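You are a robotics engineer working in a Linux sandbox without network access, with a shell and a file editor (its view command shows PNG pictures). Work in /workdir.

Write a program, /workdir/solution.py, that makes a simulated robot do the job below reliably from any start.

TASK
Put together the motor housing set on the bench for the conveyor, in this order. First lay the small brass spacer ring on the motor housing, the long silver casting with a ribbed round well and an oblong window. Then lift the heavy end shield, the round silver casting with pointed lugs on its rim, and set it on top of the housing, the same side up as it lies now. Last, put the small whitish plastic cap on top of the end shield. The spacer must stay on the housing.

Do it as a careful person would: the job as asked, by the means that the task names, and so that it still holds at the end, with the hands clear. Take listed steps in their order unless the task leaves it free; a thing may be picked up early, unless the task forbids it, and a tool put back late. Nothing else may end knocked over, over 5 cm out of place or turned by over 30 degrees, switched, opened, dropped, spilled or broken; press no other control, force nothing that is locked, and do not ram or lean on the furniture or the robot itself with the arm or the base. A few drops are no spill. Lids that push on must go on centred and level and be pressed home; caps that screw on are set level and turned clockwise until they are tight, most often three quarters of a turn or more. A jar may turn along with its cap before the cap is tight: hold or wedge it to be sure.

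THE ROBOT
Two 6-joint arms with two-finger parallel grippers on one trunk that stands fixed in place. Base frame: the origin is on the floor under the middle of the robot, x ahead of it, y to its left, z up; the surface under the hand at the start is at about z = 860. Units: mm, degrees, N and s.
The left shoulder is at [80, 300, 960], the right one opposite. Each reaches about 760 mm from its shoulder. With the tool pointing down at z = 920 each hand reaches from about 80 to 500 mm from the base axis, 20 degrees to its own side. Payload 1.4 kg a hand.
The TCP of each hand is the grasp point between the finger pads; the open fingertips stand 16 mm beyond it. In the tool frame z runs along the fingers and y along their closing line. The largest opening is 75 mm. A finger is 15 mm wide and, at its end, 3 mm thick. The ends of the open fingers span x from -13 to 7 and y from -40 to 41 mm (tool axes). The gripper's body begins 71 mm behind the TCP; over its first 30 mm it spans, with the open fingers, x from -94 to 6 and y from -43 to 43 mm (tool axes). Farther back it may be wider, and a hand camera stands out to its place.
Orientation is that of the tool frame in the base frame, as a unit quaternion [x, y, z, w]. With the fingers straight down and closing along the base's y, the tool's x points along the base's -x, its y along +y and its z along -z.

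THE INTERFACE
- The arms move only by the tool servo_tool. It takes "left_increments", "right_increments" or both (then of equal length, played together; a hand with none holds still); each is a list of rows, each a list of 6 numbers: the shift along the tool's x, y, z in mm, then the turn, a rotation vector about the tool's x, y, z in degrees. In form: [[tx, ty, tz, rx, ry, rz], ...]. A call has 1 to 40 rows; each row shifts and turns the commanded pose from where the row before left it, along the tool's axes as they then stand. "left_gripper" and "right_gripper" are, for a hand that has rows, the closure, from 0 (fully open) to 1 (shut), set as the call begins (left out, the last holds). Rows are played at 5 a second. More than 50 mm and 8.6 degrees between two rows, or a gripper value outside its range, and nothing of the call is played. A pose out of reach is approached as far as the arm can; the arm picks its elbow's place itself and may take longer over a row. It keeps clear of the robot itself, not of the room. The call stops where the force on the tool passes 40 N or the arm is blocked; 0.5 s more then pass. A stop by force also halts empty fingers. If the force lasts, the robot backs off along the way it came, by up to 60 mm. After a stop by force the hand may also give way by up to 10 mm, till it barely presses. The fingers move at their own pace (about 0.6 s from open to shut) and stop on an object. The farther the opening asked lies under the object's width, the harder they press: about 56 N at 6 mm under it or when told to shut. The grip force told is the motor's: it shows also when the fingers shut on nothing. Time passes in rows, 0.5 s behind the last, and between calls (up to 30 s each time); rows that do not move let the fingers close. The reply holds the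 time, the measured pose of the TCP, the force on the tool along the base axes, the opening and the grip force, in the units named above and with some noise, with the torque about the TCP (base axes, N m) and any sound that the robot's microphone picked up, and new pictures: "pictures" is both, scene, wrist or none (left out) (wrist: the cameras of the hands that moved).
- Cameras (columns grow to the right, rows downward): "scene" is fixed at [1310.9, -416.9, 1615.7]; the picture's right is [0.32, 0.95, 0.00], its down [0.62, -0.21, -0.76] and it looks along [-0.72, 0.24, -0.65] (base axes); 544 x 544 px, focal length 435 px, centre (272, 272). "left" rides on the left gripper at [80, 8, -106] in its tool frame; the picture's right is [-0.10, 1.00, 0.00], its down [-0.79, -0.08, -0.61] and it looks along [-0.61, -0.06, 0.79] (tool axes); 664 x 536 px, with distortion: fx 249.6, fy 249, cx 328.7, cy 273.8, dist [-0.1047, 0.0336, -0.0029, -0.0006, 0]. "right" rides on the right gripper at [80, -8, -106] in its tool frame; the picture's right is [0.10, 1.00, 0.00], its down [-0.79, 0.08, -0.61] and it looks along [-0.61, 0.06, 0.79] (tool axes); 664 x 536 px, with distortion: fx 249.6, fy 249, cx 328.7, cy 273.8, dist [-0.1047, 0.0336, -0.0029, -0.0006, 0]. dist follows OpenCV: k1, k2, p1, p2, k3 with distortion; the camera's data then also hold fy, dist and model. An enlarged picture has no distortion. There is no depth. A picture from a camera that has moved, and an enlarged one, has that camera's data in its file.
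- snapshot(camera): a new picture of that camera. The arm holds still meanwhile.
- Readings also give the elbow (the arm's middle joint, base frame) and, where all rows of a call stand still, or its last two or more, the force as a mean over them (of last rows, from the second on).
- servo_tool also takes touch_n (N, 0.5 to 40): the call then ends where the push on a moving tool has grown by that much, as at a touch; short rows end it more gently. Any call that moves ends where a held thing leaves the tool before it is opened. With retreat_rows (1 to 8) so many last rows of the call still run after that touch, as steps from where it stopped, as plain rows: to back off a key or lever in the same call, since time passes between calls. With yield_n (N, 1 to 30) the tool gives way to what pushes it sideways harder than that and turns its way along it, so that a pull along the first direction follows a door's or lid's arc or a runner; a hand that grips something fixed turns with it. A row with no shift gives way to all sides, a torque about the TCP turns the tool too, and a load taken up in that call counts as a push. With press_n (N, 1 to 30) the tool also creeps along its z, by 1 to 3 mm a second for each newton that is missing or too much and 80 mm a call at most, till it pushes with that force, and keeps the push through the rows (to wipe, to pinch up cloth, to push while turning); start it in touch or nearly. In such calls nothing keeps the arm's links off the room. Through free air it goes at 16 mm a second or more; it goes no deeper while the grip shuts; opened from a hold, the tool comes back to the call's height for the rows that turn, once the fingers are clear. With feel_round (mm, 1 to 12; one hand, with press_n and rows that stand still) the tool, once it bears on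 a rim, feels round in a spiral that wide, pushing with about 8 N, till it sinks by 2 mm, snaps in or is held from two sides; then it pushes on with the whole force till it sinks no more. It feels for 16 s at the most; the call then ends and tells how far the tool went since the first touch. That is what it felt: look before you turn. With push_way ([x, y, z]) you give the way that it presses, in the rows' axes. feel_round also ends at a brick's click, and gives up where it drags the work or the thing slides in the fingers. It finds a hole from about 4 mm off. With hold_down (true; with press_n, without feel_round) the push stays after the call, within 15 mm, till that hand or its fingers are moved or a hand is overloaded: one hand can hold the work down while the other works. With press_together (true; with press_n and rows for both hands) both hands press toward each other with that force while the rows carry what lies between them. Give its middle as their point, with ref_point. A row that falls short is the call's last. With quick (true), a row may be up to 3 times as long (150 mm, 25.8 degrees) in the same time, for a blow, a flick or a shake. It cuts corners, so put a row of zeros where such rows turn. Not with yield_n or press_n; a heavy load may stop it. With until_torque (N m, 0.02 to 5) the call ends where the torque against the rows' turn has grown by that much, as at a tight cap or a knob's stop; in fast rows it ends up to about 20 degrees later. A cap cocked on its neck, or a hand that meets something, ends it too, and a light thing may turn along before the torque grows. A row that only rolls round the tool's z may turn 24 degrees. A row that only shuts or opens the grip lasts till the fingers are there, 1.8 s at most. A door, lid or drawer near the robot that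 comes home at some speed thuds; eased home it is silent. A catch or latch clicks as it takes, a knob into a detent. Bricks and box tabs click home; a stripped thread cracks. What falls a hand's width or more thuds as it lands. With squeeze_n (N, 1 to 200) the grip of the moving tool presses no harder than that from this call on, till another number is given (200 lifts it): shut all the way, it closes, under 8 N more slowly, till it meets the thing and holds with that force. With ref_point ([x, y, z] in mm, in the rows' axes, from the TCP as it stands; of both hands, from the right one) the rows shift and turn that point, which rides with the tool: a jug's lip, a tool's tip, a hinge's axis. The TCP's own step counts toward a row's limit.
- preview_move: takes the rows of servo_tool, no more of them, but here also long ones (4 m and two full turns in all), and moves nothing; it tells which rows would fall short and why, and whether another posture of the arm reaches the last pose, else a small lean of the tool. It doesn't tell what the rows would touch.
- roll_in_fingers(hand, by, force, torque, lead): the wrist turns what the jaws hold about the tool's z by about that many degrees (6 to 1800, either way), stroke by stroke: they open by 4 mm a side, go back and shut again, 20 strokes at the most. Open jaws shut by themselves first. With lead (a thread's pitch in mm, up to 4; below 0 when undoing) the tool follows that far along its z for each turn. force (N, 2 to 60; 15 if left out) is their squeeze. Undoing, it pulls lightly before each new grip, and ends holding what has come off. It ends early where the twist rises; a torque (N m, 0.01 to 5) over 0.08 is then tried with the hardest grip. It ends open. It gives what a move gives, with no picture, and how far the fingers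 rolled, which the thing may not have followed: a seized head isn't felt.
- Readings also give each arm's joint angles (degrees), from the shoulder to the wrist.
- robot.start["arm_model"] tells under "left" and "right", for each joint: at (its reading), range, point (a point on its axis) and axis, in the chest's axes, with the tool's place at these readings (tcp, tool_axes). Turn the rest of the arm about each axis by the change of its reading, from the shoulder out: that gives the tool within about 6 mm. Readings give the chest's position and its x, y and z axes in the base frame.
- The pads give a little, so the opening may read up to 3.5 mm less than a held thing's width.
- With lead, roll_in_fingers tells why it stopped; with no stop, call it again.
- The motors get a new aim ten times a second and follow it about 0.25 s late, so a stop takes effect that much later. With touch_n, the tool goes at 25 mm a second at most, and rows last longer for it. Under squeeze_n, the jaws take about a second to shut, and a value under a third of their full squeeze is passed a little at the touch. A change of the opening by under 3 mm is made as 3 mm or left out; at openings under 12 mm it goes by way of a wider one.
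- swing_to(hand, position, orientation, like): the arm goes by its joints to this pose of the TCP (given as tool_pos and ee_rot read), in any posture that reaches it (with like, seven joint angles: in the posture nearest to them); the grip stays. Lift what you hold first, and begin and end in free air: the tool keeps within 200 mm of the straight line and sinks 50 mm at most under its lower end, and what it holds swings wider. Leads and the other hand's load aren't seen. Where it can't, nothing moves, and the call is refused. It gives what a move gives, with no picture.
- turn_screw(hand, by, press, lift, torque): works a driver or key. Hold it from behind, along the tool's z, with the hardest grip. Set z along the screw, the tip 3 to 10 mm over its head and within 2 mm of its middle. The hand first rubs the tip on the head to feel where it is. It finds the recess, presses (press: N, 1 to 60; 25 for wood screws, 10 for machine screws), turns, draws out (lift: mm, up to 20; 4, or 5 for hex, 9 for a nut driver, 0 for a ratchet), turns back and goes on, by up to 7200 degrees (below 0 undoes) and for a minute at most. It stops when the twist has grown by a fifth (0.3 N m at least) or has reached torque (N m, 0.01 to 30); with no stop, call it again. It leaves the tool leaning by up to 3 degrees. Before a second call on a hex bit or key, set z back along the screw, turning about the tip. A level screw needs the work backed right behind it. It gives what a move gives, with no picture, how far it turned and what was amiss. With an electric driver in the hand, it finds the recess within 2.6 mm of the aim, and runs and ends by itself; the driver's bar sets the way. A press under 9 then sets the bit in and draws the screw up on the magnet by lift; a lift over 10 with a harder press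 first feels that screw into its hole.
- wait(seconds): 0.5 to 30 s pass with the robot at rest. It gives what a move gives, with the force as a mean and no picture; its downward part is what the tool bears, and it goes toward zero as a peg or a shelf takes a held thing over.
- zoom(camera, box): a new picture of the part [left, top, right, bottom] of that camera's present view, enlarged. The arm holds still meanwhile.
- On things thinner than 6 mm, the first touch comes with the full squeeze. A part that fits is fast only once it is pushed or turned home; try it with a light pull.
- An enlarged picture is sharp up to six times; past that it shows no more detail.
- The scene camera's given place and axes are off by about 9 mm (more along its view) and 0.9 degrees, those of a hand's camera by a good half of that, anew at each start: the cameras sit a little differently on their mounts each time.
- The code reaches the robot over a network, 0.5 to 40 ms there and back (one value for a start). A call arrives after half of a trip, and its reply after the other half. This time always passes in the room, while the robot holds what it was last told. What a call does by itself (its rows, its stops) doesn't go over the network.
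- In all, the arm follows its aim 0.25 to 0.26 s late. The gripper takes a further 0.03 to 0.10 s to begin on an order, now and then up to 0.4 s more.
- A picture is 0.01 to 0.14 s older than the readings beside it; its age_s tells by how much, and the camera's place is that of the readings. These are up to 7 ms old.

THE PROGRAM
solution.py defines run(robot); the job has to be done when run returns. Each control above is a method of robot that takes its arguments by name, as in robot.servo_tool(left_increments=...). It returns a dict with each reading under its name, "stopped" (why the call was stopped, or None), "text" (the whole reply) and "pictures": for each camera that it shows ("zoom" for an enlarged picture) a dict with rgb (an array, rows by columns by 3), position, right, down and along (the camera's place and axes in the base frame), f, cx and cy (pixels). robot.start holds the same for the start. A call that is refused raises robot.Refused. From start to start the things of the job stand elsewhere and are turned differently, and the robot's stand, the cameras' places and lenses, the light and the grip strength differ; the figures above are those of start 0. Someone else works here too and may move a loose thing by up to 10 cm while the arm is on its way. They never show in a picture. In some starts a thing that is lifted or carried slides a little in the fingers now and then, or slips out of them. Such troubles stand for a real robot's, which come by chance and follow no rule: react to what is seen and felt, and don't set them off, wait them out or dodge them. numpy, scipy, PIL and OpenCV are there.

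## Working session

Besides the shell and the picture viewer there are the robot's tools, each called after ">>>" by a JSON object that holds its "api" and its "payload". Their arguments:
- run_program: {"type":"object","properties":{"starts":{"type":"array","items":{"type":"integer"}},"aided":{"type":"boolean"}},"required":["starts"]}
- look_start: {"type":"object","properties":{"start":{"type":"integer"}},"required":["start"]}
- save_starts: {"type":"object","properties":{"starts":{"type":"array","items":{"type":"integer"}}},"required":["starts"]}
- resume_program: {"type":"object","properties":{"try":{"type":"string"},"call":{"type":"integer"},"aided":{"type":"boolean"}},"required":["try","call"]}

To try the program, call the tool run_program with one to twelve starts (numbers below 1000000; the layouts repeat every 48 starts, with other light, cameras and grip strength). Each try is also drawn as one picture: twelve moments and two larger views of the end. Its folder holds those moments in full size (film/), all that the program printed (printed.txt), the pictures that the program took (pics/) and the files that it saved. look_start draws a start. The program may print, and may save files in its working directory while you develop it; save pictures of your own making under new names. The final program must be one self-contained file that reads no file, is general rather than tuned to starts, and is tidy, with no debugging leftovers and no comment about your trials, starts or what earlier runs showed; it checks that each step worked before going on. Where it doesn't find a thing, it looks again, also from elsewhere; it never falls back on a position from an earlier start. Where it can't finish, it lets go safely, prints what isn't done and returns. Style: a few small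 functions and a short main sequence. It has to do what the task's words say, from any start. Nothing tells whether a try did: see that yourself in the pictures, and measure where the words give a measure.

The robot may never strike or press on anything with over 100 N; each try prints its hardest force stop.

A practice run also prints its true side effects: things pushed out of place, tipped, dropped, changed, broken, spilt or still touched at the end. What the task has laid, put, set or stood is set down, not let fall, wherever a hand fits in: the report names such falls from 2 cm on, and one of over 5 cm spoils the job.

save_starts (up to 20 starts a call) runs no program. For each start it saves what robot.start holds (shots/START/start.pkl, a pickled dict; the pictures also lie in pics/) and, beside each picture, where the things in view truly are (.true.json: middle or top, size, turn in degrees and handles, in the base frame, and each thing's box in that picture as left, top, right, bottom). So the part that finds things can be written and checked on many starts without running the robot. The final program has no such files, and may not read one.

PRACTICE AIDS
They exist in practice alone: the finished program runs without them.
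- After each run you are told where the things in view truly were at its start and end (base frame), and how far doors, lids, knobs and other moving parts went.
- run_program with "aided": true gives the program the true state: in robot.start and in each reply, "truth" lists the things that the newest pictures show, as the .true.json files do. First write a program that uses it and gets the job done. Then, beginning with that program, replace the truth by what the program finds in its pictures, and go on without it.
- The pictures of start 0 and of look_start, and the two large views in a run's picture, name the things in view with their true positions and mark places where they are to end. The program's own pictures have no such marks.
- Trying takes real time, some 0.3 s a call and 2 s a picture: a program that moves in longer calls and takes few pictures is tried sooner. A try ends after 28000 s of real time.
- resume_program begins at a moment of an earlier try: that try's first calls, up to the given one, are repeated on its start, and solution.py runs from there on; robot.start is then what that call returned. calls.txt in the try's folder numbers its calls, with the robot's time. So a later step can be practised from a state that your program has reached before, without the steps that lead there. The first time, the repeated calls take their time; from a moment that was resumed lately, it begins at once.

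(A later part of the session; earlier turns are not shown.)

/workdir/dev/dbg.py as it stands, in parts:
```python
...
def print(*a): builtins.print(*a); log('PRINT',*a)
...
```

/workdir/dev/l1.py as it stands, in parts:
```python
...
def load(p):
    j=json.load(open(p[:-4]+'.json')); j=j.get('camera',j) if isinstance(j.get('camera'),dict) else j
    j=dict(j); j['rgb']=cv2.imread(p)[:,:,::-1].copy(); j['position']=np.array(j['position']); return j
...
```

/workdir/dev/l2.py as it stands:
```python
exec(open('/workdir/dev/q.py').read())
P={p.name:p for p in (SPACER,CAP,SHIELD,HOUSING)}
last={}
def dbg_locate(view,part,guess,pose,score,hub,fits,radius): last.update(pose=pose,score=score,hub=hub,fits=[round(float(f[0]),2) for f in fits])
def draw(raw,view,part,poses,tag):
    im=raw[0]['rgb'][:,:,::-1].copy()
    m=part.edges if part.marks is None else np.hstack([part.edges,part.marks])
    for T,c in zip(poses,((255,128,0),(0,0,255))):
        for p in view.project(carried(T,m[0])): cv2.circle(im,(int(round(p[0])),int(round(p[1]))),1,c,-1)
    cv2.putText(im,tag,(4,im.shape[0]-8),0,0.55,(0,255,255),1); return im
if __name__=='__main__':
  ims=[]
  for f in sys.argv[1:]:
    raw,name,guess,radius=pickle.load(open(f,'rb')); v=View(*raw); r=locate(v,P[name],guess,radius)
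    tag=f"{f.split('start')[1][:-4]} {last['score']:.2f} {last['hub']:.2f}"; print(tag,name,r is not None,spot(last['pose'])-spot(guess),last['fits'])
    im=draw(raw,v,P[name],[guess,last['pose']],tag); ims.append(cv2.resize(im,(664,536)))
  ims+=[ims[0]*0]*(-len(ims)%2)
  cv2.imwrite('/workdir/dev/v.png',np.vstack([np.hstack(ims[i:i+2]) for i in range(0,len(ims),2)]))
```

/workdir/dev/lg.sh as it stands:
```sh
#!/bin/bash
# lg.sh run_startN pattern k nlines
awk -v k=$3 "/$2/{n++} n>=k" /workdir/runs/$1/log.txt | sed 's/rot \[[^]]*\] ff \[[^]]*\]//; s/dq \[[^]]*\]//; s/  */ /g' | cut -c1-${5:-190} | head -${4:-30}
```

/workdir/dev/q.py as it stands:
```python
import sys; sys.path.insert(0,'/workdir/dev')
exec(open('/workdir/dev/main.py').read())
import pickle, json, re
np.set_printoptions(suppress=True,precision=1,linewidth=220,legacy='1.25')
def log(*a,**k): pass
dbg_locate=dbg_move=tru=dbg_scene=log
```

View /workdir/dev/v.png

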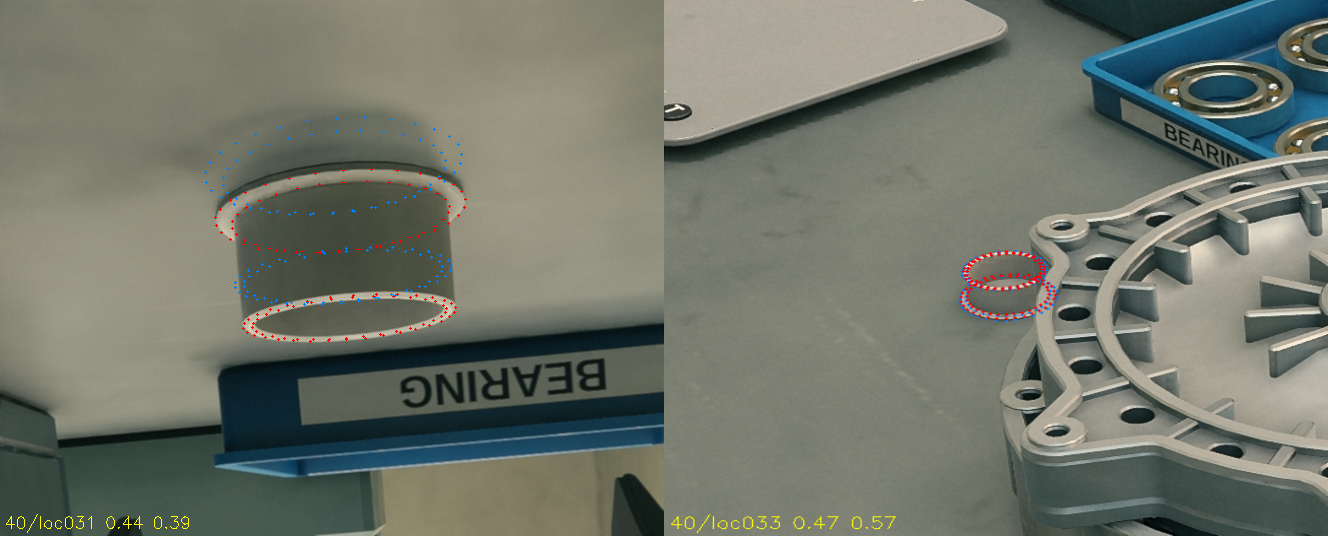

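```bash
cd /workdir && dev/lg.sh 039_start36 "PLAN shield" 3 32 200 | grep -v "t="; ls runs/039_start36/*.pkl | tr '\n' ' '; echo; awk '/PLAN shield/{n++} n>=4' runs/039_start42/log.txt | sed 's/ff \[[^]]*\]//; s/  */ /g' | cut -c1-220 | head -34
```

```text
PLAN shield 46.83 left gap 182 tilt 52.0 steps 4 end [665.6 100.9 986. ]
 LOC 42 end shield from [ 505. 219. 1066.] at [666. 24.8 996.2] d [ 1.7 -9.5 10.2] lean 2.76 yaw -108.18 score 0.45 hub 0.61 [0.56, 0.22, 0.26, 0.2, 0.3, 0.56, 0.22]
CLOSE end shield 85 play [ 0.5 0.5 -0.1] shift [ 0.8 -9. 8.6] corr [-0.7 0.5 -0.7]
 LOC 43 end shield from [ 537. 201. 1030.] at [663.8 25.6 996.1] d [-2.2 0.8 -0. ] lean 3.06 yaw -110.07 score 0.38 hub 0.53 [0.44, 0.44, 0.22, 0.22, 0.19, 0.44, 0.22]
PRINT Trying again: the end shield is not where it was.
 LOC 44 end shield from [ -63. 651. 1537.] at [669.5 26.4 977.6] d [ 5.2 -7.8 -8.4] lean 0.37 yaw -110.31 score 0.39 hub 0.42 [0.37, 0.21, 0.17, 0.09, 0.14, 0.37, 0.21]
 LOC 45 end shield from [ -63. 651. 1537.] at [ 671.1 -240. 856.4] d [101.1 140. -51.6] lean 33.57 yaw 88.97 score 0.16 hub 0.32 [0.15, 0.1, 0.09, 0.09, 0.16, 0.17, 0.1]
 LOC 46 end shield from [ -63. 651. 1537.] at [1018.8 -288.1 705.2] d [ 448.8 -298.1 -202.8] lean 16.86 yaw 8.63 score 0.23 hub 0.57 [0.32, 0.29, 0.21, 0.26, 0.28, 0.32, 0.21]
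 LOC 47 end shield from [ -63. 651. 1537.] at [717.1 201. 906.4] d [ 147.1 -199. -1.6] lean 14.27 yaw -7.24 score 0.22 hub 0.39 [0.19, 0.25, 0.26, 0.25, 0.16, 0.22, 0.25]
 LOC 48 end shield from [ 333. 182. 1166.] at [666.4 33.7 988.9] d [ 2.1 -0.5 2.9] lean 2.41 yaw -108.32 score 0.47 hub 0.74 [0.57, 0.3, 0.26, 0.24, 0.17, 0.57, 0.26]
OFF shield [ 0.7 -67.2 67. ] 2.41
 TRUTH [('cap', [763.0, 319.0, 870.0], -58.0, 0), ('shield', [665.0, 29.0, 962.0], -110.0, 0), ('housing', [710.0, 98.0, 899.0], 180.0, 0)]
PLAN shield 56.67 left gap 182 tilt 52.0 steps 4 end [665.6 100.9 986. ]
 LOC 49 end shield from [ 508. 219. 1066.] at [664.9 25. 996. ] d [-1.4 -8.8 10. ] lean 3.04 yaw -109.87 score 0.45 hub 0.62 [0.55, 0.23, 0.17, 0.27, 0.2, 0.55, 0.2]
CLOSE end shield 85 play [0.6 0.7 1.5] shift [ 1.8 -7.2 7.9] corr [-0.2 2.4 -1. ]
 LOC 50 end shield from [ 541. 206. 1028.] at [664.2 24.4 995.8] d [-0.7 -0.6 -0.2] lean 3.15 yaw -110.28 score 0.37 hub 0.51 [0.42, 0.21, 0.26, 0.25, 0.42, 0.42, 0.26]
PRINT Trying again: the end shield is not where it was.
 LOC 51 end shield from [ -63. 651. 1537.] at [661.6 31.7 982.9] d [-4.8 -2. -3.1] lean 0.65 yaw -110.21 score 0.37 hub 0.44 [0.37, 0.21, 0.2, 0.17, 0.18, 0.37, 0.21]
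 LOC 52 end shield from [ -63. 651. 1537.] at [ 736.1 -319.6 799.3] d [ 166.1 60.4 -108.7] lean 19.71 yaw 0.6 score 0.14 hub 0.3 [0.14, 0.12, 0.11, 0.12, 0.1, 0.14, 0.12]
 LOC 53 end shield from [ -63. 651. 1537.] at [892.1 5.1 817.4] d [322.1 -4.9 -90.6] lean 12.12 yaw -9.86 score 0.24 hub 0.41 [0.29, 0.3, 0.21, 0.26, 0.29, 0.29, 0.2]
runs/039_start36/loc004.pkl runs/039_start36/loc005.pkl runs/039_start36/loc006.pkl runs/039_start36/loc008.pkl runs/039_start36/loc009.pkl runs/039_start36/loc010.pkl runs/039_start36/loc015.pkl runs/039_start36/loc021.pkl runs/039_start36/loc022.pkl runs/039_start36/loc024.pkl runs/039_start36/loc025.pkl runs/039_start36/loc027.pkl runs/039_start36/loc028.pkl runs/039_start36/loc029.pkl runs/039_start36/loc030.pkl runs/039_start36/loc031.pkl runs/039_start36/loc032.pkl runs/039_start36/loc035.pkl runs/039_start36/loc036.pkl runs/039_start36/loc037.pkl runs/039_start36/loc038.pkl runs/039_start36/loc039.pkl runs/039_start36/loc040.pkl runs/039_start36/loc041.pkl runs/039_start36/loc042.pkl runs/039_start36/loc043.pkl runs/039_start36/loc044.pkl runs/039_start36/loc045.pkl runs/039_start36/loc046.pkl runs/039_start36/loc047.pkl runs/039_start36/loc048.pkl runs/039_start36/loc049.pkl runs/039_start36/loc050.pkl runs/039_start36/loc051.pkl runs/039_start36/loc052.pkl runs/039_start36/loc053.pkl runs/039_start36/loc054.pkl runs/039_start36/loc055.pkl runs/039_start36/loc056.pkl runs/039_start36/loc057.pkl runs/039_start36/loc058.pkl runs/039_start36/loc059.pkl runs/039_start36/loc060.pkl runs/039_start36/loc061.pkl runs/039_start36/loc062.pkl runs/039_start36/loc063.pkl runs/039_start36/loc064.pkl runs/039_start36/loc065.pkl runs/039_start36/loc066.pkl runs/039_start36/loc067.pkl runs/039_start36/loc068.pkl runs/039_start36/loc069.pkl runs/039_start36/loc070.pkl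 runs/039_start36/loc071.pkl runs/039_start36/loc072.pkl runs/039_start36/loc073.pkl runs/039_start36/loc074.pkl runs/039_start36/loc075.pkl runs/039_start36/loc076.pkl runs/039_start36/loc077.pkl runs/039_start36/loc078.pkl runs/039_start36/loc079.pkl runs/039_start36/loc080.pkl runs/039_start36/loc081.pkl runs/039_start36/loc082.pkl runs/039_start36/loc083.pkl runs/039_start36/loc084.pkl runs/039_start36/loc085.pkl runs/039_start36/loc086.pkl runs/039_start36/loc087.pkl runs/039_start36/loc088.pkl runs/039_start36/loc089.pkl runs/039_start36/loc090.pkl runs/039_start36/loc091.pkl runs/039_start36/loc092.pkl runs/039_start36/loc093.pkl runs/039_start36/loc094.pkl runs/039_start36/loc097.pkl runs/039_start36/loc098.pkl runs/039_start36/loc099.pkl runs/039_start36/loc100.pkl runs/039_start36/loc101.pkl runs/039_start36/loc106.pkl runs/039_start36/loc107.pkl runs/039_start36/loc108.pkl runs/039_start36/loc109.pkl runs/039_start36/loc110.pkl runs/039_start36/loc111.pkl runs/039_start36/loc112.pkl runs/039_start36/loc113.pkl runs/039_start36/loc114.pkl runs/039_start36/loc115.pkl runs/039_start36/loc116.pkl runs/039_start36/loc117.pkl runs/039_start36/loc118.pkl runs/039_start36/loc119.pkl runs/039_start36/loc120.pkl runs/039_start36/loc121.pkl runs/039_start36/loc122.pkl runs/039_start36/loc123.pkl runs/039_start36/loc125.pkl runs/039_start36/loc127.pkl runs/039_start36/loc128.pkl runs/039_start36/loc129.pkl runs/039_start36/loc130.pkl runs/039_start36/loc131.pkl runs/039_start36/loc132.pkl runs/039_start36/loc133.pkl runs/039_start36/loc134.pkl runs/039_start36/loc135.pkl runs/039_start36/loc136.pkl runs/039_start36/loc137.pkl runs/039_start36/loc138.pkl runs/039_start36/loc139.pkl runs/039_start36/loc140.pkl runs/039_start36/loc141.pkl runs/039_start36/loc142.pkl runs/039_start36/loc143.pkl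 runs/039_start36/loc144.pkl 
PLAN shield 327.72 left gap 0 tilt 40.0 steps 17 end [492.9 -52.5 953.6]
 t=210.9 l goal [ 501. 73.3 1055.7] err [ 1.3 -0.7 -1.5] rot [-0.4 0.1 -0. ] lag 4 dq [-0.3 0.6 -0.4 0. 0. 0.2] F [-7.1, 2.7, -3.9] w 75.0 g 0.0 
 t=212.3 l goal [528.8 37.3 990.7] err [-2. 0.4 -2. ] rot [0.3 0.4 0. ] lag 7 dq [-0.2 0.7 0.2 -0.4 0.3 -0.3] F [-0.7, 1.3, 1.5] w 75.0 g 0.0 
 t=213.1 l goal [528.8 37.3 990.7] err [ 0.4 0.1 -1.2] rot [-0. -0. 0.] lag 3 dq [-0.1 0.7 -0.8 0. 0.1 -0.2] F [-9.1, 3.1, -3.1] w 75.0 g 0.1 
 LOC 32 end shield from [ 456. 148. 1021.] at [461.6 -91.2 919.5] d [-6. 0.1 11.5] lean 3.28 yaw 37.23 score 0.58 hub 0.79 [0.69, 0.31, 0.21, 0.24, 0.29, 0.69, 0.29]
CLOSE end shield 85 play [2. 2.5 0.4] shift [-8. 2.1 9.8] corr [-2.7 2.8 -3. ]
 t=216.4 l goal [540.2 14.6 955.5] err [ 1.5 -1. 8.2] rot [-0.3 -0.6 0.1] lag 16 dq [-0.2 0.9 1.3 -0.8 0.3 -0.1] F [1.0, 0.9, 3.2] w 75.0 g 0.1 
 t=217.1 l goal [540.2 14.6 955.5] err [ 4.3 -2. 8.2] rot [-0.6 -1.6 0. ] lag 21 dq [-0.2 1.2 1.2 0.3 -0. -0. ] F [7.6, -3.2, 4.9] w 75.0 g 0.0 
 t=217.8 l goal [540.2 14.6 955.5] err [ 4.4 -2.3 7.8] rot [-0.7 -1.7 -0.1] lag 28 dq [-0.1 1.5 1.2 1.8 -0.4 -0.3] F [3.8, -1.0, 4.8] w 75.0 g 0.1 
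 t=218.6 l goal [540.2 14.6 955.5] err [ 4.3 -2.3 7.3] rot [-0.7 -1.7 -0.1] lag 32 dq [ 0. 1.7 1.1 2.5 -0.5 -0.5] F [2.4, 0.2, 4.0] w 75.0 g 0.0 
PRINT Trying again: the arm did not get to its place.
 t=220.3 l goal [ 503.4 66.5 1060. ] err [ -5.3 2.3 -17.8] rot [ 1.1 3. -0.1] lag 10 dq [ 0.2 -0.6 -1. 0.8 -0.2 0. ] F [0.1, -0.5, -2.2] w 75.0 g 0.0 
 t=222.8 l goal [ 295.1 300. 1166.8] err [ -4.6 -0.9 -10.2] rot [-0.1 2.6 -0. ] lag 3 dq [ 0.4 0.2 -0.4 0.9 0.1 -0.2] F [2.0, -3.4, 3.5] w 75.0 g 0.1 
 LOC 33 end shield from [ 713. 775. 1681.] at [ 464.3 -102.3 898. ] d [ -3.3 -11.1 -10. ] lean 0.45 yaw 37.72 score 0.75 hub 0.81 [0.78, 0.23, 0.23, 0.17, 0.25, 0.78, 0.23]
 LOC 34 housing from [ 713. 775. 1681.] at [672.7 110.8 919.2] d [0.1 0.2 0.2] lean 0.82 yaw -177.75 score 0.76 hub 0.91 [0.84, 0.2, 0.11, 0.13, 0.14, 0.84, 0.17]
OFF shield [-205.2 -201.7 -11. ] 0.45
 TRUTH [('spacer', [663.0, 123.0, 923.0], -161.0, 0), ('cap', [760.0, 315.0, 870.0], 104.0, 0), ('shield', [458.0, -79.0, 884.0], 37.0, 0), ('housing', [713.0, 120.0, 899.0], -178.0, 0)]
PLAN shield 333.16 left gap 0 tilt 40.0 steps 17 end [493. -52.6 953.6]
 t=227.6 l goal [ 500.7 73.5 1055.9] err [-0.7 -0.5 -7.8] rot [ 0.3 1.2 -0.1] lag 3 dq [-0. 0.7 -0.7 0.2 -0.2 0.2] F [-7.5, 3.2, -3.3] w 75.0 g 0.0 
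 t=229.0 l goal [528.5 37.5 990.9] err [-1.5 1.9 -4.1] rot [0.1 1.1 0.1] lag 7 dq [-0.3 0.6 0.2 -0.3 0.6 -0.2] F [-2.5, 2.2, 0.7] w 75.0 g 0.1 
 t=229.8 l goal [528.5 37.5 990.9] err [ 0.2 0.3 -3.6] rot [0.2 0.2 0.1] lag 7 dq [-0.2 -0.7 -0.2 0.2 0.3 -0. ] F [10.3, -4.0, 3.0] w 75.0 g 0.0 
 t=230.5 l goal [528.5 37.5 990.9] err [-0.7 -0.4 0. ] rot [ 0.1 0.3 -0.1] lag 9 dq [-0.1 -0.8 -0.4 0.2 0.1 0.1] F [-0.8, 0.9, -2.7] w 75.0 g 0.0 
 LOC 35 end shield from [ 455. 148. 1023.] at [461.5 -91.7 920.3] d [-6. -0.5 12.3] lean 3.35 yaw 37.04 score 0.59 hub 0.78 [0.69, 0.25, 0.31, 0.3, 0.22, 0.69, 0.3]
CLOSE end shield 85 play [2.1 2.4 0.7] shift [-7.4 1.3 10.3] corr [-2.4 3. -3.1]
 t=233.8 l goal [540.6 14.1 956.2] err [ 3.2 -0.3 8. ] rot [-0.5 -0.9 0.1] lag 15 dq [-0.3 0.8 1.1 -0.3 -0.1 -0.1] F [6.4, -2.0, 6.5] w 75.0 g 0.0 
 t=234.7 l goal [540.6 14.1 956.2] err [ 4.2 -1. 6.9] rot [-0.6 -1.6 -0.1] lag 19 dq [-0.3 1.2 0.7 0.9 -0. -0.3] F [-9.0, 4.9, -0.7] w 75.0 g 0.1 
 t=235.4 l goal [540.6 14.1 956.2] err [ 4.2 -1.3 7.2] rot [-0.6 -1.7 0.1] lag 25 dq [-0.3 1.5 0.4 2.4 -0.3 -0.3] F [3.7, -0.7, 5.2] w 75.0 g 0.0 
 t=236.1 l goal [540.6 14.1 956.2] err [ 3.9 -1.3 6.8] rot [-0.6 -1.6 0.1] lag 25 dq [-0.3 1.8 -0.2 3. -0.5 -0.4] F [-7.5, 4.2, -1.1] w 75.0 g 0.0 
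 LOC 36 end shield from [471. 125. 984.] at [458.9 -91.7 918.8] d [-2.6 0. -1.5] lean 3.03 yaw 37.15 score 0.54 hub 0.72 [0.67, 0.15, 0.22, 0.24, 0.67, 0.67, 0.66]
CLOSE end shield 40 play [2. 2. 0.6] shift [-1.7 -1.1 -0.2] corr [-1.4 1.7 -1.3]
 t=239.1 l goal [544. 6.2 944. ] err [ 3.4 2. 18.1] rot [-0.6 -1.9 0.4] lag 38 dq [-0.5 3. 0.4 2.1 -0.4 -0.5] F [-8.7, 4.5, 3.0] w 75.0 g 0.1 
 t=239.8 l goal [544. 6.2 944. ] err [ 4.7 -0. 17.2] rot [-0.9 -2.2 0.2] lag 52 dq [-0.5 3.7 1.6 2.1 -0.9 -0.5] F [-6.8, 4.0, 9.6] w 75.0 g 0.0 
 t=240.5 l goal [544. 6.2 944. ] err [ 4.8 -0.6 16.8] rot [-1. -2.2 0.2] lag 62 dq [-0.6 4.3 1.9 3. -0.9 -0.5] F [-1.7, 2.1, 10.0] w 75.0 g 0.1 
RESYNC
```

```bash
cd /workdir && grep "PLAN shield\|TRUTH\|STOP\|OFF sh" runs/039_start42/log.txt | sed 's/rot \[[^]]*\]//; s/dq \[[^]]*\]//; s/  */ /g' | cut -c1-260 | head -24; python3 dev/l2.py runs/039_start36/loc04{2,3,4,8}.pkl
```

```text
 TRUTH [('spacer', [464.0, 333.0, 866.0], -145.0, 0), ('cap', [760.0, 315.0, 870.0], 104.0, 0), ('shield', [563.0, -281.0, 884.0], 28.0, 0), ('housing', [712.0, 120.0, 899.0], -178.0, 0)]
 TRUTH [('spacer', [663.0, 123.0, 923.0], -161.0, 0), ('cap', [760.0, 315.0, 870.0], 104.0, 0), ('shield', [563.0, -281.0, 884.0], 28.0, 0), ('housing', [712.0, 120.0, 899.0], -178.0, 0)]
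OFF shield [ -99.2 -402. -11. ] 0.5
 TRUTH [('spacer', [663.0, 123.0, 923.0], -161.0, 0), ('cap', [760.0, 315.0, 870.0], 104.0, 0), ('shield', [563.0, -281.0, 884.0], 28.0, 0), ('housing', [712.0, 120.0, 899.0], -178.0, 0)]
PLAN shield 204.89 right gap 56 tilt 48.0 steps 40 end [ 541. -202.1 908. ]
 t=105.9 r goal [582.3 -66.9 909.4] err [-138.7 -116. 91.3] ff [0. 0. 0.] lag 0 F [1.6, 1.8, -0.2] w 0.0 g 40.0 STOP stopped in row 14 (right hand): the held thing left the tool; the commanded pose is now the measured one
OFF shield [-170.4 -415.6 -11. ] 0.5
 TRUTH [('spacer', [663.0, 123.0, 923.0], -161.0, 0), ('cap', [760.0, 315.0, 870.0], 104.0, 0), ('shield', [490.0, -295.0, 884.0], 55.0, 0), ('housing', [712.0, 120.0, 899.0], -178.0, 0)]
PLAN shield 136.7 right gap 0 tilt 48.0 steps 35 end [ 488.8 -174.6 908. ]
 TRUTH [('spacer', [663.0, 123.0, 923.0], -161.0, 0), ('shield', [477.0, -178.0, 884.0], 58.0, 0), ('housing', [712.0, 120.0, 899.0], -178.0, 0)]
OFF shield [-183.9 -298.5 -11. ] 0.5
 TRUTH [('spacer', [663.0, 123.0, 923.0], -161.0, 0), ('cap', [760.0, 315.0, 870.0], 104.0, 0), ('shield', [477.0, -178.0, 884.0], 58.0, 0), ('housing', [712.0, 120.0, 899.0], -178.0, 0)]
PLAN shield 73.03 left gap 0 tilt 48.0 steps 29 end [523.6 -81.4 953.6]
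 TRUTH [('spacer', [663.0, 123.0, 923.0], -161.0, 0), ('shield', [457.0, -83.0, 900.0], 35.0, 15), ('housing', [712.0, 120.0, 899.0], -178.0, 0)]
 t=191.7 l goal [547.9 -10.4 974.1] err [ -2.5 -1.7 -12.4] ff [0. 0. 0.] lag 0 F [0.6, -0.4, -0.4] w 0.0 g 39.1 STOP stopped in row 3 (left hand): the held thing left the tool; the commanded pose is now the measured one
OFF shield [-205. -201.8 -11. ] 0.51
 TRUTH [('spacer', [663.0, 123.0, 923.0], -161.0, 0), ('cap', [760.0, 315.0, 870.0], 104.0, 0), ('shield', [458.0, -79.0, 884.0], 37.0, 0), ('housing', [712.0, 120.0, 899.0], -178.0, 0)]
PLAN shield 327.72 left gap 0 tilt 40.0 steps 17 end [492.9 -52.5 953.6]
OFF shield [-205.2 -201.7 -11. ] 0.45
 TRUTH [('spacer', [663.0, 123.0, 923.0], -161.0, 0), ('cap', [760.0, 315.0, 870.0], 104.0, 0), ('shield', [458.0, -79.0, 884.0], 37.0, 0), ('housing', [713.0, 120.0, 899.0], -178.0, 0)]
PLAN shield 333.16 left gap 0 tilt 40.0 steps 17 end [493. -52.6 953.6]
OFF shield [-205.1 -201.7 -11. ] 0.45
 TRUTH [('spacer', [663.0, 123.0, 923.0], -161.0, 0), ('cap', [760.0, 315.0, 870.0], 104.0, 0), ('shield', [458.0, -79.0, 884.0], 37.0, 0), ('housing', [712.0, 120.0, 899.0], -179.0, 0)]
PLAN shield 342.15 left gap 0 tilt 40.0 steps 17 end [492.7 -52.4 953.6]
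36/loc042 0.45 0.61 end shield True [ 1.7 -9.5 10.2] [0.56, 0.22, 0.26, 0.2, 0.3, 0.56, 0.22]
36/loc043 0.38 0.53 end shield False [-2.2  0.8 -0. ] [0.44, 0.44, 0.22, 0.22, 0.19, 0.44, 0.22]
36/loc044 0.39 0.42 end shield False [ 5.2 -7.8 -8.4] [0.37, 0.21, 0.17, 0.09, 0.14, 0.37, 0.21]
36/loc048 0.47 0.74 end shield True [ 2.1 -0.5  2.9] [0.57, 0.3, 0.26, 0.24, 0.17, 0.57, 0.26]
```

View /workdir/dev/v.png

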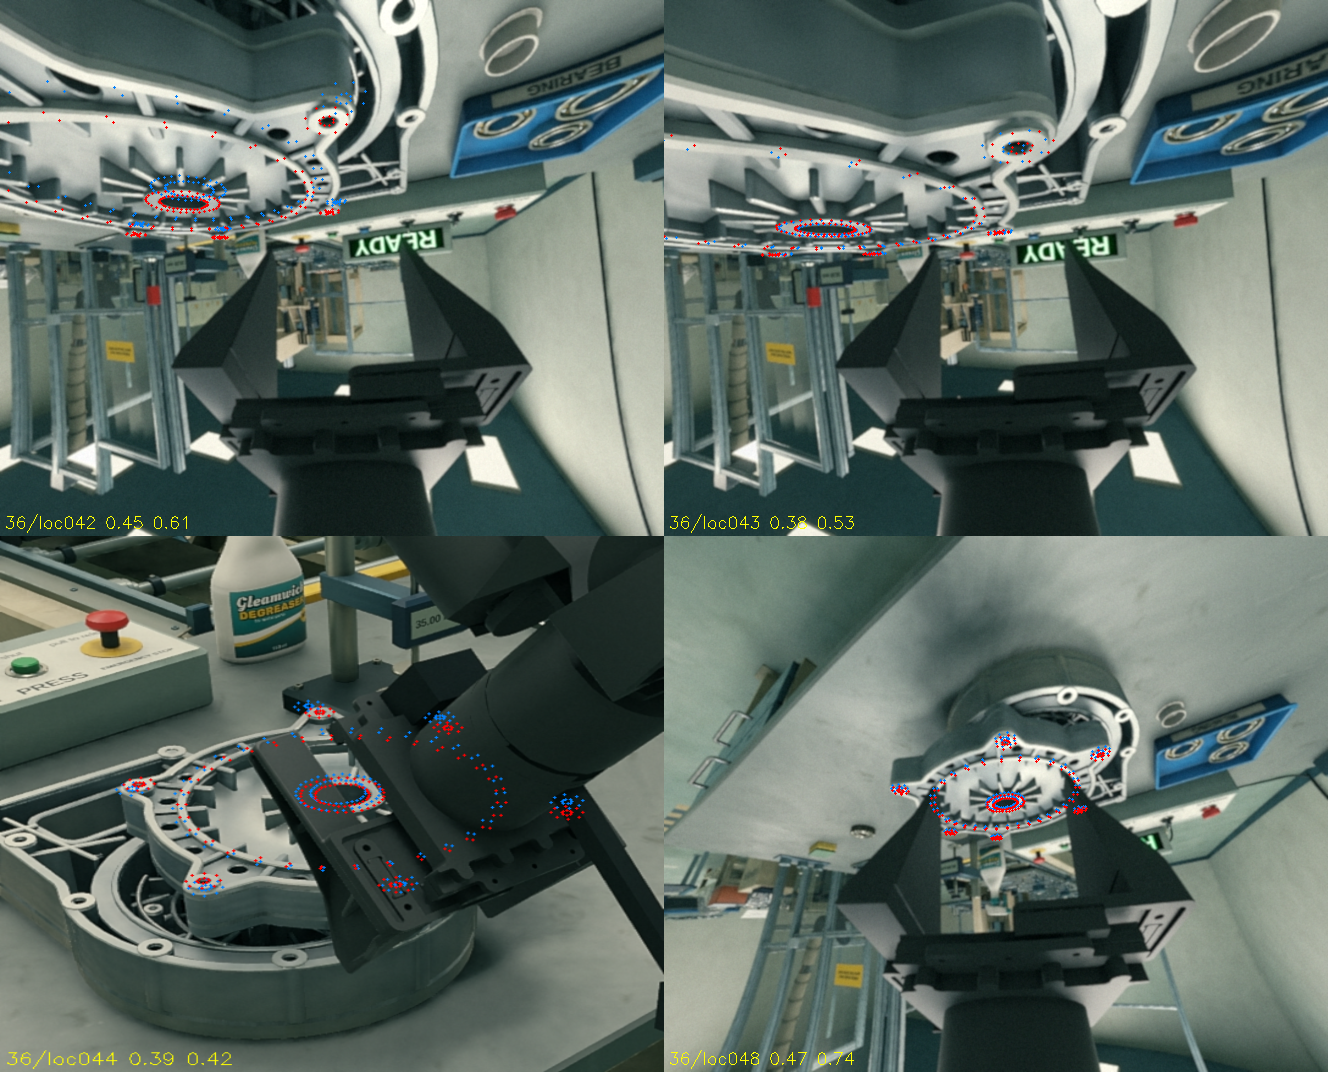

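```bash
cd /workdir && awk '/PLAN shield/{n++} n==3' runs/039_start42/log.txt | sed 's/  */ /g' | cut -c1-240 | head -30; awk '/PLAN shield/{n++} n==3' runs/039_start42/log.txt | grep -c . ; grep -n "" runs/039_start42/calls.txt | awk '$2>170 && $2<200' | cut -d: -f2 | tr '\n' ';'
```

```text
PLAN shield 73.03 left gap 0 tilt 48.0 steps 29 end [523.6 -81.4 953.6]
 t=170.8 l goal [ 459.5 -21.2 1054.8] err [-0.7 -2.7 -0.3] rot [ 0.1 -0.4 -0.8] ff [0. 0. 0.] lag 3 dq [ 0.1 0.6 -0.6 -0. 0.4 -0.9] F [-5.1, 5.3, -3.5] w 75.0 g 0.1 
 t=172.1 l goal [498.2 -45. 989.8] err [-0.2 -0.8 1.1] rot [ 0.1 0.1 -0. ] ff [0. 0. 0.] lag 5 dq [ 0.5 0.4 0.2 -0.9 -0.4 -0.7] F [-7.6, 6.4, -2.2] w 75.0 g 0.1 
 LOC 28 end shield from [ 388. 33. 1005.] at [ 481.2 -190.2 926.6] d [-7.2 -2.1 18.6] lean 3.62 yaw 58.05 score 0.55 hub 0.76 [0.68, 0.31, 0.24, 0.19, 0.34, 0.68, 0.27]
CLOSE end shield 85 play [2.8 1.9 0.3] shift [-8.7 1.1 12. ] corr [-2.2 3.7 -3.1]
 t=175.2 l goal [516.4 -60.3 956.8] err [ 0.9 -0.5 2.3] rot [-0.2 -0.1 0.1] ff [0. 0. 0.] lag 11 dq [ 0.4 0.5 1.1 -0.8 -0.4 -0.6] F [0.5, -0.7, 1.2] w 75.0 g 0.1 
 t=176.0 l goal [516.4 -60.3 956.8] err [-0.2 -0.9 -1.7] rot [-0.1 -0. -0.3] ff [0. 0. 0.] lag 9 dq [ 0.4 0.4 0.6 -0.3 -0.1 -0.5] F [-3.2, 2.6, 1.0] w 75.0 g 0.0 
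 LOC 29 end shield from [407. 20. 961.] at [ 479.4 -187.7 926.6] d [-1.9 2.5 0. ] lean 3.31 yaw 57.98 score 0.45 hub 0.64 [0.56, 0.56, 0.17, 0.27, 0.22, 0.56, 0.56]
CLOSE end shield 40 play [2.6 1.7 0.3] shift [-0.5 0.5 2. ] corr [-1. 1.7 -1.4]
 t=178.7 l goal [523. -64.3 946.8] err [ 0.4 -0.1 1.3] rot [-0. -0. -0.] ff [0. 0. 0.] lag 7 dq [ 0.4 0.4 0.2 -0.3 0.3 -0.4] F [-9.8, 7.3, -3.2] w 75.0 g 0.0 
 t=180.6 l goal [539.7 -74.7 912.8] err [ 1.1 -1.4 5.4] rot [-0.3 -0.5 -0.1] ff [0. 0. 0.] lag 10 dq [ 0.5 0.7 0.6 -0.7 -0.1 -0.3] F [-9.8, 8.0, -1.2] w 75.0 g 0.1 
 t=183.1 l grip goal [541.9 -78. 918.6] err [0. 0. 0.] rot [0. 0. 0.] ff [0. 0. 0.] lag 11 dq [ 0.5 0.3 1.3 -0.9 0.2 -0.3] F [-1.9, 1.4, 2.1] w 34.4 g 51.8 
 t=190.7 l goal [ 585. 16.6 1006.7] err [-37.1 -27. -32.6] rot [-0.8 9. -5.3] ff [0. 0. 0.] lag 54 dq [ 2.8 -0.8 0.3 -6. 5.6 1.5] F [-0.7, -6.3, 1.9] w 30.4 g 48.9 
 TRUTH [('spacer', [663.0, 123.0, 923.0], -161.0, 0), ('shield', [457.0, -83.0, 900.0], 35.0, 15), ('housing', [712.0, 120.0, 899.0], -178.0, 0)]
 t=191.7 l goal [547.9 -10.4 974.1] err [ -2.5 -1.7 -12.4] rot [0.3 1.8 0.2] ff [0. 0. 0.] lag 0 dq [0. 0. 0. 0. 0. 0.] F [0.6, -0.4, -0.4] w 0.0 g 39.1 STOP stopped in row 3 (left hand): the held thing left the tool; the commanded pose is 
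 t=193.8 l goal [545.4 -12.1 961.7] err [ 0.4 0.5 -1.4] rot [-0.4 0.2 0.5] ff [0. 0. 0.] lag 8 dq [ 0.3 0.4 0.6 -0.2 -0.1 -0.1] F [-0.7, -0.3, 0.7] w 0.0 g 39.2 
 t=196.0 l goal [545.8 -11.6 960.3] err [ 0. 1.5 -3.6] rot [-0.3 0.4 0.4] ff [0. 0. 0.] lag 6 dq [ 0.2 0.5 0.2 -0.1 0. -0.3] F [1.4, -1.1, 1.4] w 0.0 g 39.2 
 t=198.5 l grip goal [535.2 -19.7 954.3] err [0. 0. 0.] rot [0. 0. 0.] ff [0. 0. 0.] lag 16 dq [ 1.1 0.4 0.3 -1.1 1.4 0.4] F [-5.1, 1.4, 0.4] w 74.7 g 0.0 
 t=200.4 l goal [513.6 2.8 999.3] err [-0.1 1.8 -3.8] rot [-0.2 0.3 0.8] ff [0. 0. 0.] lag 6 dq [ 0.3 -0.6 -0.2 0.9 -0.4 0.5] F [6.3, -3.7, 0.9] w 75.0 g 0.0 
 t=201.8 l goal [ 482. 36.5 1060. ] err [ 0.7 2.5 -3.9] rot [0.2 0.6 0.6] ff [0. 0. 0.] lag 10 dq [ 0.1 -1. -0.1 -0.1 -0.2 0.1] F [0.0, -1.4, -1.6] w 75.0 g 0.1 
 t=206.0 l goal [ 295.1 300. 1166.8] err [-1.5 2.1 -0.7] rot [-0.1 -0.2 1. ] ff [0. 0. 0.] lag 3 dq [ 0. -0.2 -0.5 0.4 0.1 -0.1] F [-1.7, 1.2, -6.4] w 75.0 g 0.1 
 LOC 30 end shield from [ 713. 775. 1681.] at [ 464.4 -102.5 897.9] d [ -6.1 1.5 -25.4] lean 0.51 yaw 37.67 score 0.75 hub 0.8 [0.78, 0.12, 0.16, 0.18, 0.19, 0.78, 0.1]
 LOC 31 housing from [ 713. 775. 1681.] at [672.6 110.7 919.2] d [0.3 0.4 0.2] lean 0.85 yaw -177.77 score 0.76 hub 0.92 [0.84, 0.16, 0.28, 0.1, 0.15, 0.84, 0.25]
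OFF shield [-205. -201.8 -11. ] 0.51
 TRUTH [('spacer', [663.0, 123.0, 923.0], -161.0, 0), ('cap', [760.0, 315.0, 870.0], 104.0, 0), ('shield', [458.0, -79.0, 884.0], 37.0, 0), ('housing', [712.0, 120.0, 899.0], -178.0, 0)]
25
111 170.8 s servo_tool;112 172.1 s servo_tool;113 173.2 s wait;114 173.2 s snapshot;115 175.2 s servo_tool;116 176.0 s servo_tool;117 177.0 s wait;118 177.0 s snapshot;119 178.7 s servo_tool;120 180.6 s servo_tool;121 183.1 s servo_tool;122 183.2 s zoom;123 190.7 s servo_tool;124 190.7 s snapshot;125 191.7 s servo_tool;126 193.8 s servo_tool;127 196.0 s servo_tool;128 198.5 s servo_tool;
```

```bash
cd /workdir && ls runs/039_start42/pics | sed -n '/^11[0-9]\|^12[0-9]\|^13[0-3]/p' | grep png | tr '\n' ' '; cat dev/mont.py; cat dev/p1.py
```

```text
111_right.png 114_right.png 119_zoom.png 122_scene.png 131_zoom.png 132_zoom.png 133_scene.png #!/usr/bin/env python3
import sys,cv2,numpy as np,os
# usage: mont.py cols height files...
cols=int(sys.argv[1]);H=int(sys.argv[2]);ims=[]
for f in sys.argv[3:]:
    a=cv2.imread(f);a=cv2.resize(a,(int(a.shape[1]*H/a.shape[0]),H),interpolation=cv2.INTER_AREA)
    cv2.putText(a,f.split('/')[1][-8:]+' '+os.path.basename(f)[:-4],(4,14),0,.45,(0,0,255),1);ims.append(a)
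W=max(a.shape[1] for a in ims);ims=[np.pad(a,((0,0),(0,W-a.shape[1]),(0,0))) for a in ims]
while len(ims)%cols:ims.append(ims[0]*0)
cv2.imwrite('/workdir/dev/v.png',np.vstack([np.hstack(ims[i:i+cols]) for i in range(0,len(ims),cols)]))
exec(open('/workdir/dev/q.py').read())
class R:
    def __init__(s,n): s.start=pickle.load(open(f'/workdir/shots/{n}/start.pkl','rb'))
def setup(n):
    cell=Cell(R(n))
    t={a['name'].split()[-1]:a for a in json.load(open(f'/workdir/shots/{n}/pics/000_scene.true.json'))['things']}
    h=t['housing']; cell.known[HOUSING]=frame(rot('z',h['yaw']),flat(np.array(h['centre']))+43*unit(h['yaw'])+UP*919)
    s=t['shield']; cell.known[SHIELD]=frame(rot('z',s['yaw']),flat(np.array(s['centre']))+rot('z',s['yaw'])@[3,-3,0]+UP*908)
    for k,p in (('spacer',SPACER),('cap',CAP)): cell.known[p]=frame(p=flat(np.array(t[k]['centre']))+UP*(860+p.height))
    return cell
def lagof(hand,T,push):
    q=joints(hand.side,T); lead=GIVE*(levers(hand.side,q)@push)
    return norm(spot(forward(hand.side,q+lead))-spot(T)), abs(lead).max()
def chain(cell):
    out=[]
    for k in range(5):
        S0=cell.known[SHIELD]
        plan=plan_shield(cell,S0)
        if plan[0]>90 and S0[2,3]<RIM and lean(S0)<9: out.append('(%.0f)'%plan[0]); plan=min(plan,plan_shield(cell,S0,True),key=first)
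        if plan[0]==np.inf: out.append('FAIL'); break
        cost,hand,gap,pinch,steps=plan
        L=np.max([lagof(hand,T@pinch,UP*s) for T,s,d in steps],0)
        r=max(norm(flat(spot(T@pinch)-SHOULDER[hand.side])) for T,_,_ in steps)
        S=steps[-1][0]@inv(stance_at(gap))
        way=heading((S0@stance_at(gap))[:3,0]); turn=wrap(heading(steps[-1][0][:3,0])-way)
        out.append(f"{hand.side[0]} c{cost:.0f} g{gap} way{way:.0f}{turn:+.0f} n{len(steps)} r{r:.0f} t{np.degrees(np.arccos(-pinch[2,2])):.0f} lag{L[0]:.0f}/{L[1]:.0f} off{norm(flat(spot(S)-spot(cell.known[HOUSING]))):.0f}")
        cell.known[SHIELD]=S
        if lean(S)<9 and norm(flat(spot(S)-spot(cell.known[HOUSING])))<10: break
    return ' | '.join(out)
def one(n):
    import time; t=time.time(); s=chain(setup(n)); return f"{n} {s} ({time.time()-t:.0f}s)"
if __name__=='__main__':
    from multiprocessing import Pool
    with Pool() as P: print('\n'.join(P.map(one,[int(a) for a in sys.argv[1:]] or range(48))))
```

```bash
cd /workdir && python3 - <<'E'
import cv2,numpy as np,glob,json
fs=sorted(glob.glob('runs/039_start42/pics/*.png'))
for f in fs:
    n=int(f.split('/')[-1][:3])
    if 130<n<175:
        j=json.load(open(f[:-4]+'.json')); print(f.split('/')[-1],j.get('time'),end='; ')
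E
ls runs/039_start42/film; grep -n "" runs/039_start42/calls.txt | sed -n 120,126p
```

```text
131_zoom.png None; 132_zoom.png None; 133_scene.png None; 137_left.png None; 142_left.png None; 146_zoom.png None; 149_scene.png None; 158_zoom.png None; 159_zoom.png None; 160_scene.png None; 165_left.png None; 173_zoom.png None; 174_zoom.png None; 00_0s.png
01_36s.png
02_70s.png
03_85s.png
04_119s.png
05_164s.png
06_208s.png
07_265s.png
08_338s.png
09_380s.png
10_404s.png
11_454s.png
120:120 180.6 s servo_tool
121:121 183.1 s servo_tool
122:122 183.2 s zoom
123:123 190.7 s servo_tool
124:124 190.7 s snapshot
125:125 191.7 s servo_tool
126:126 193.8 s servo_tool
```

```bash
cd /workdir && P=runs/039_start42/pics; python3 dev/mont.py 3 500 $P/133_scene.png $P/142_left.png $P/146_zoom.png $P/149_scene.png $P/158_zoom.png runs/039_start42/film/07_265s.png; python3 - <<'E'
import cv2
a=cv2.imread('/workdir/dev/v.png'); print(a.shape)
E
```

```text
(1000, 2400, 3)
```

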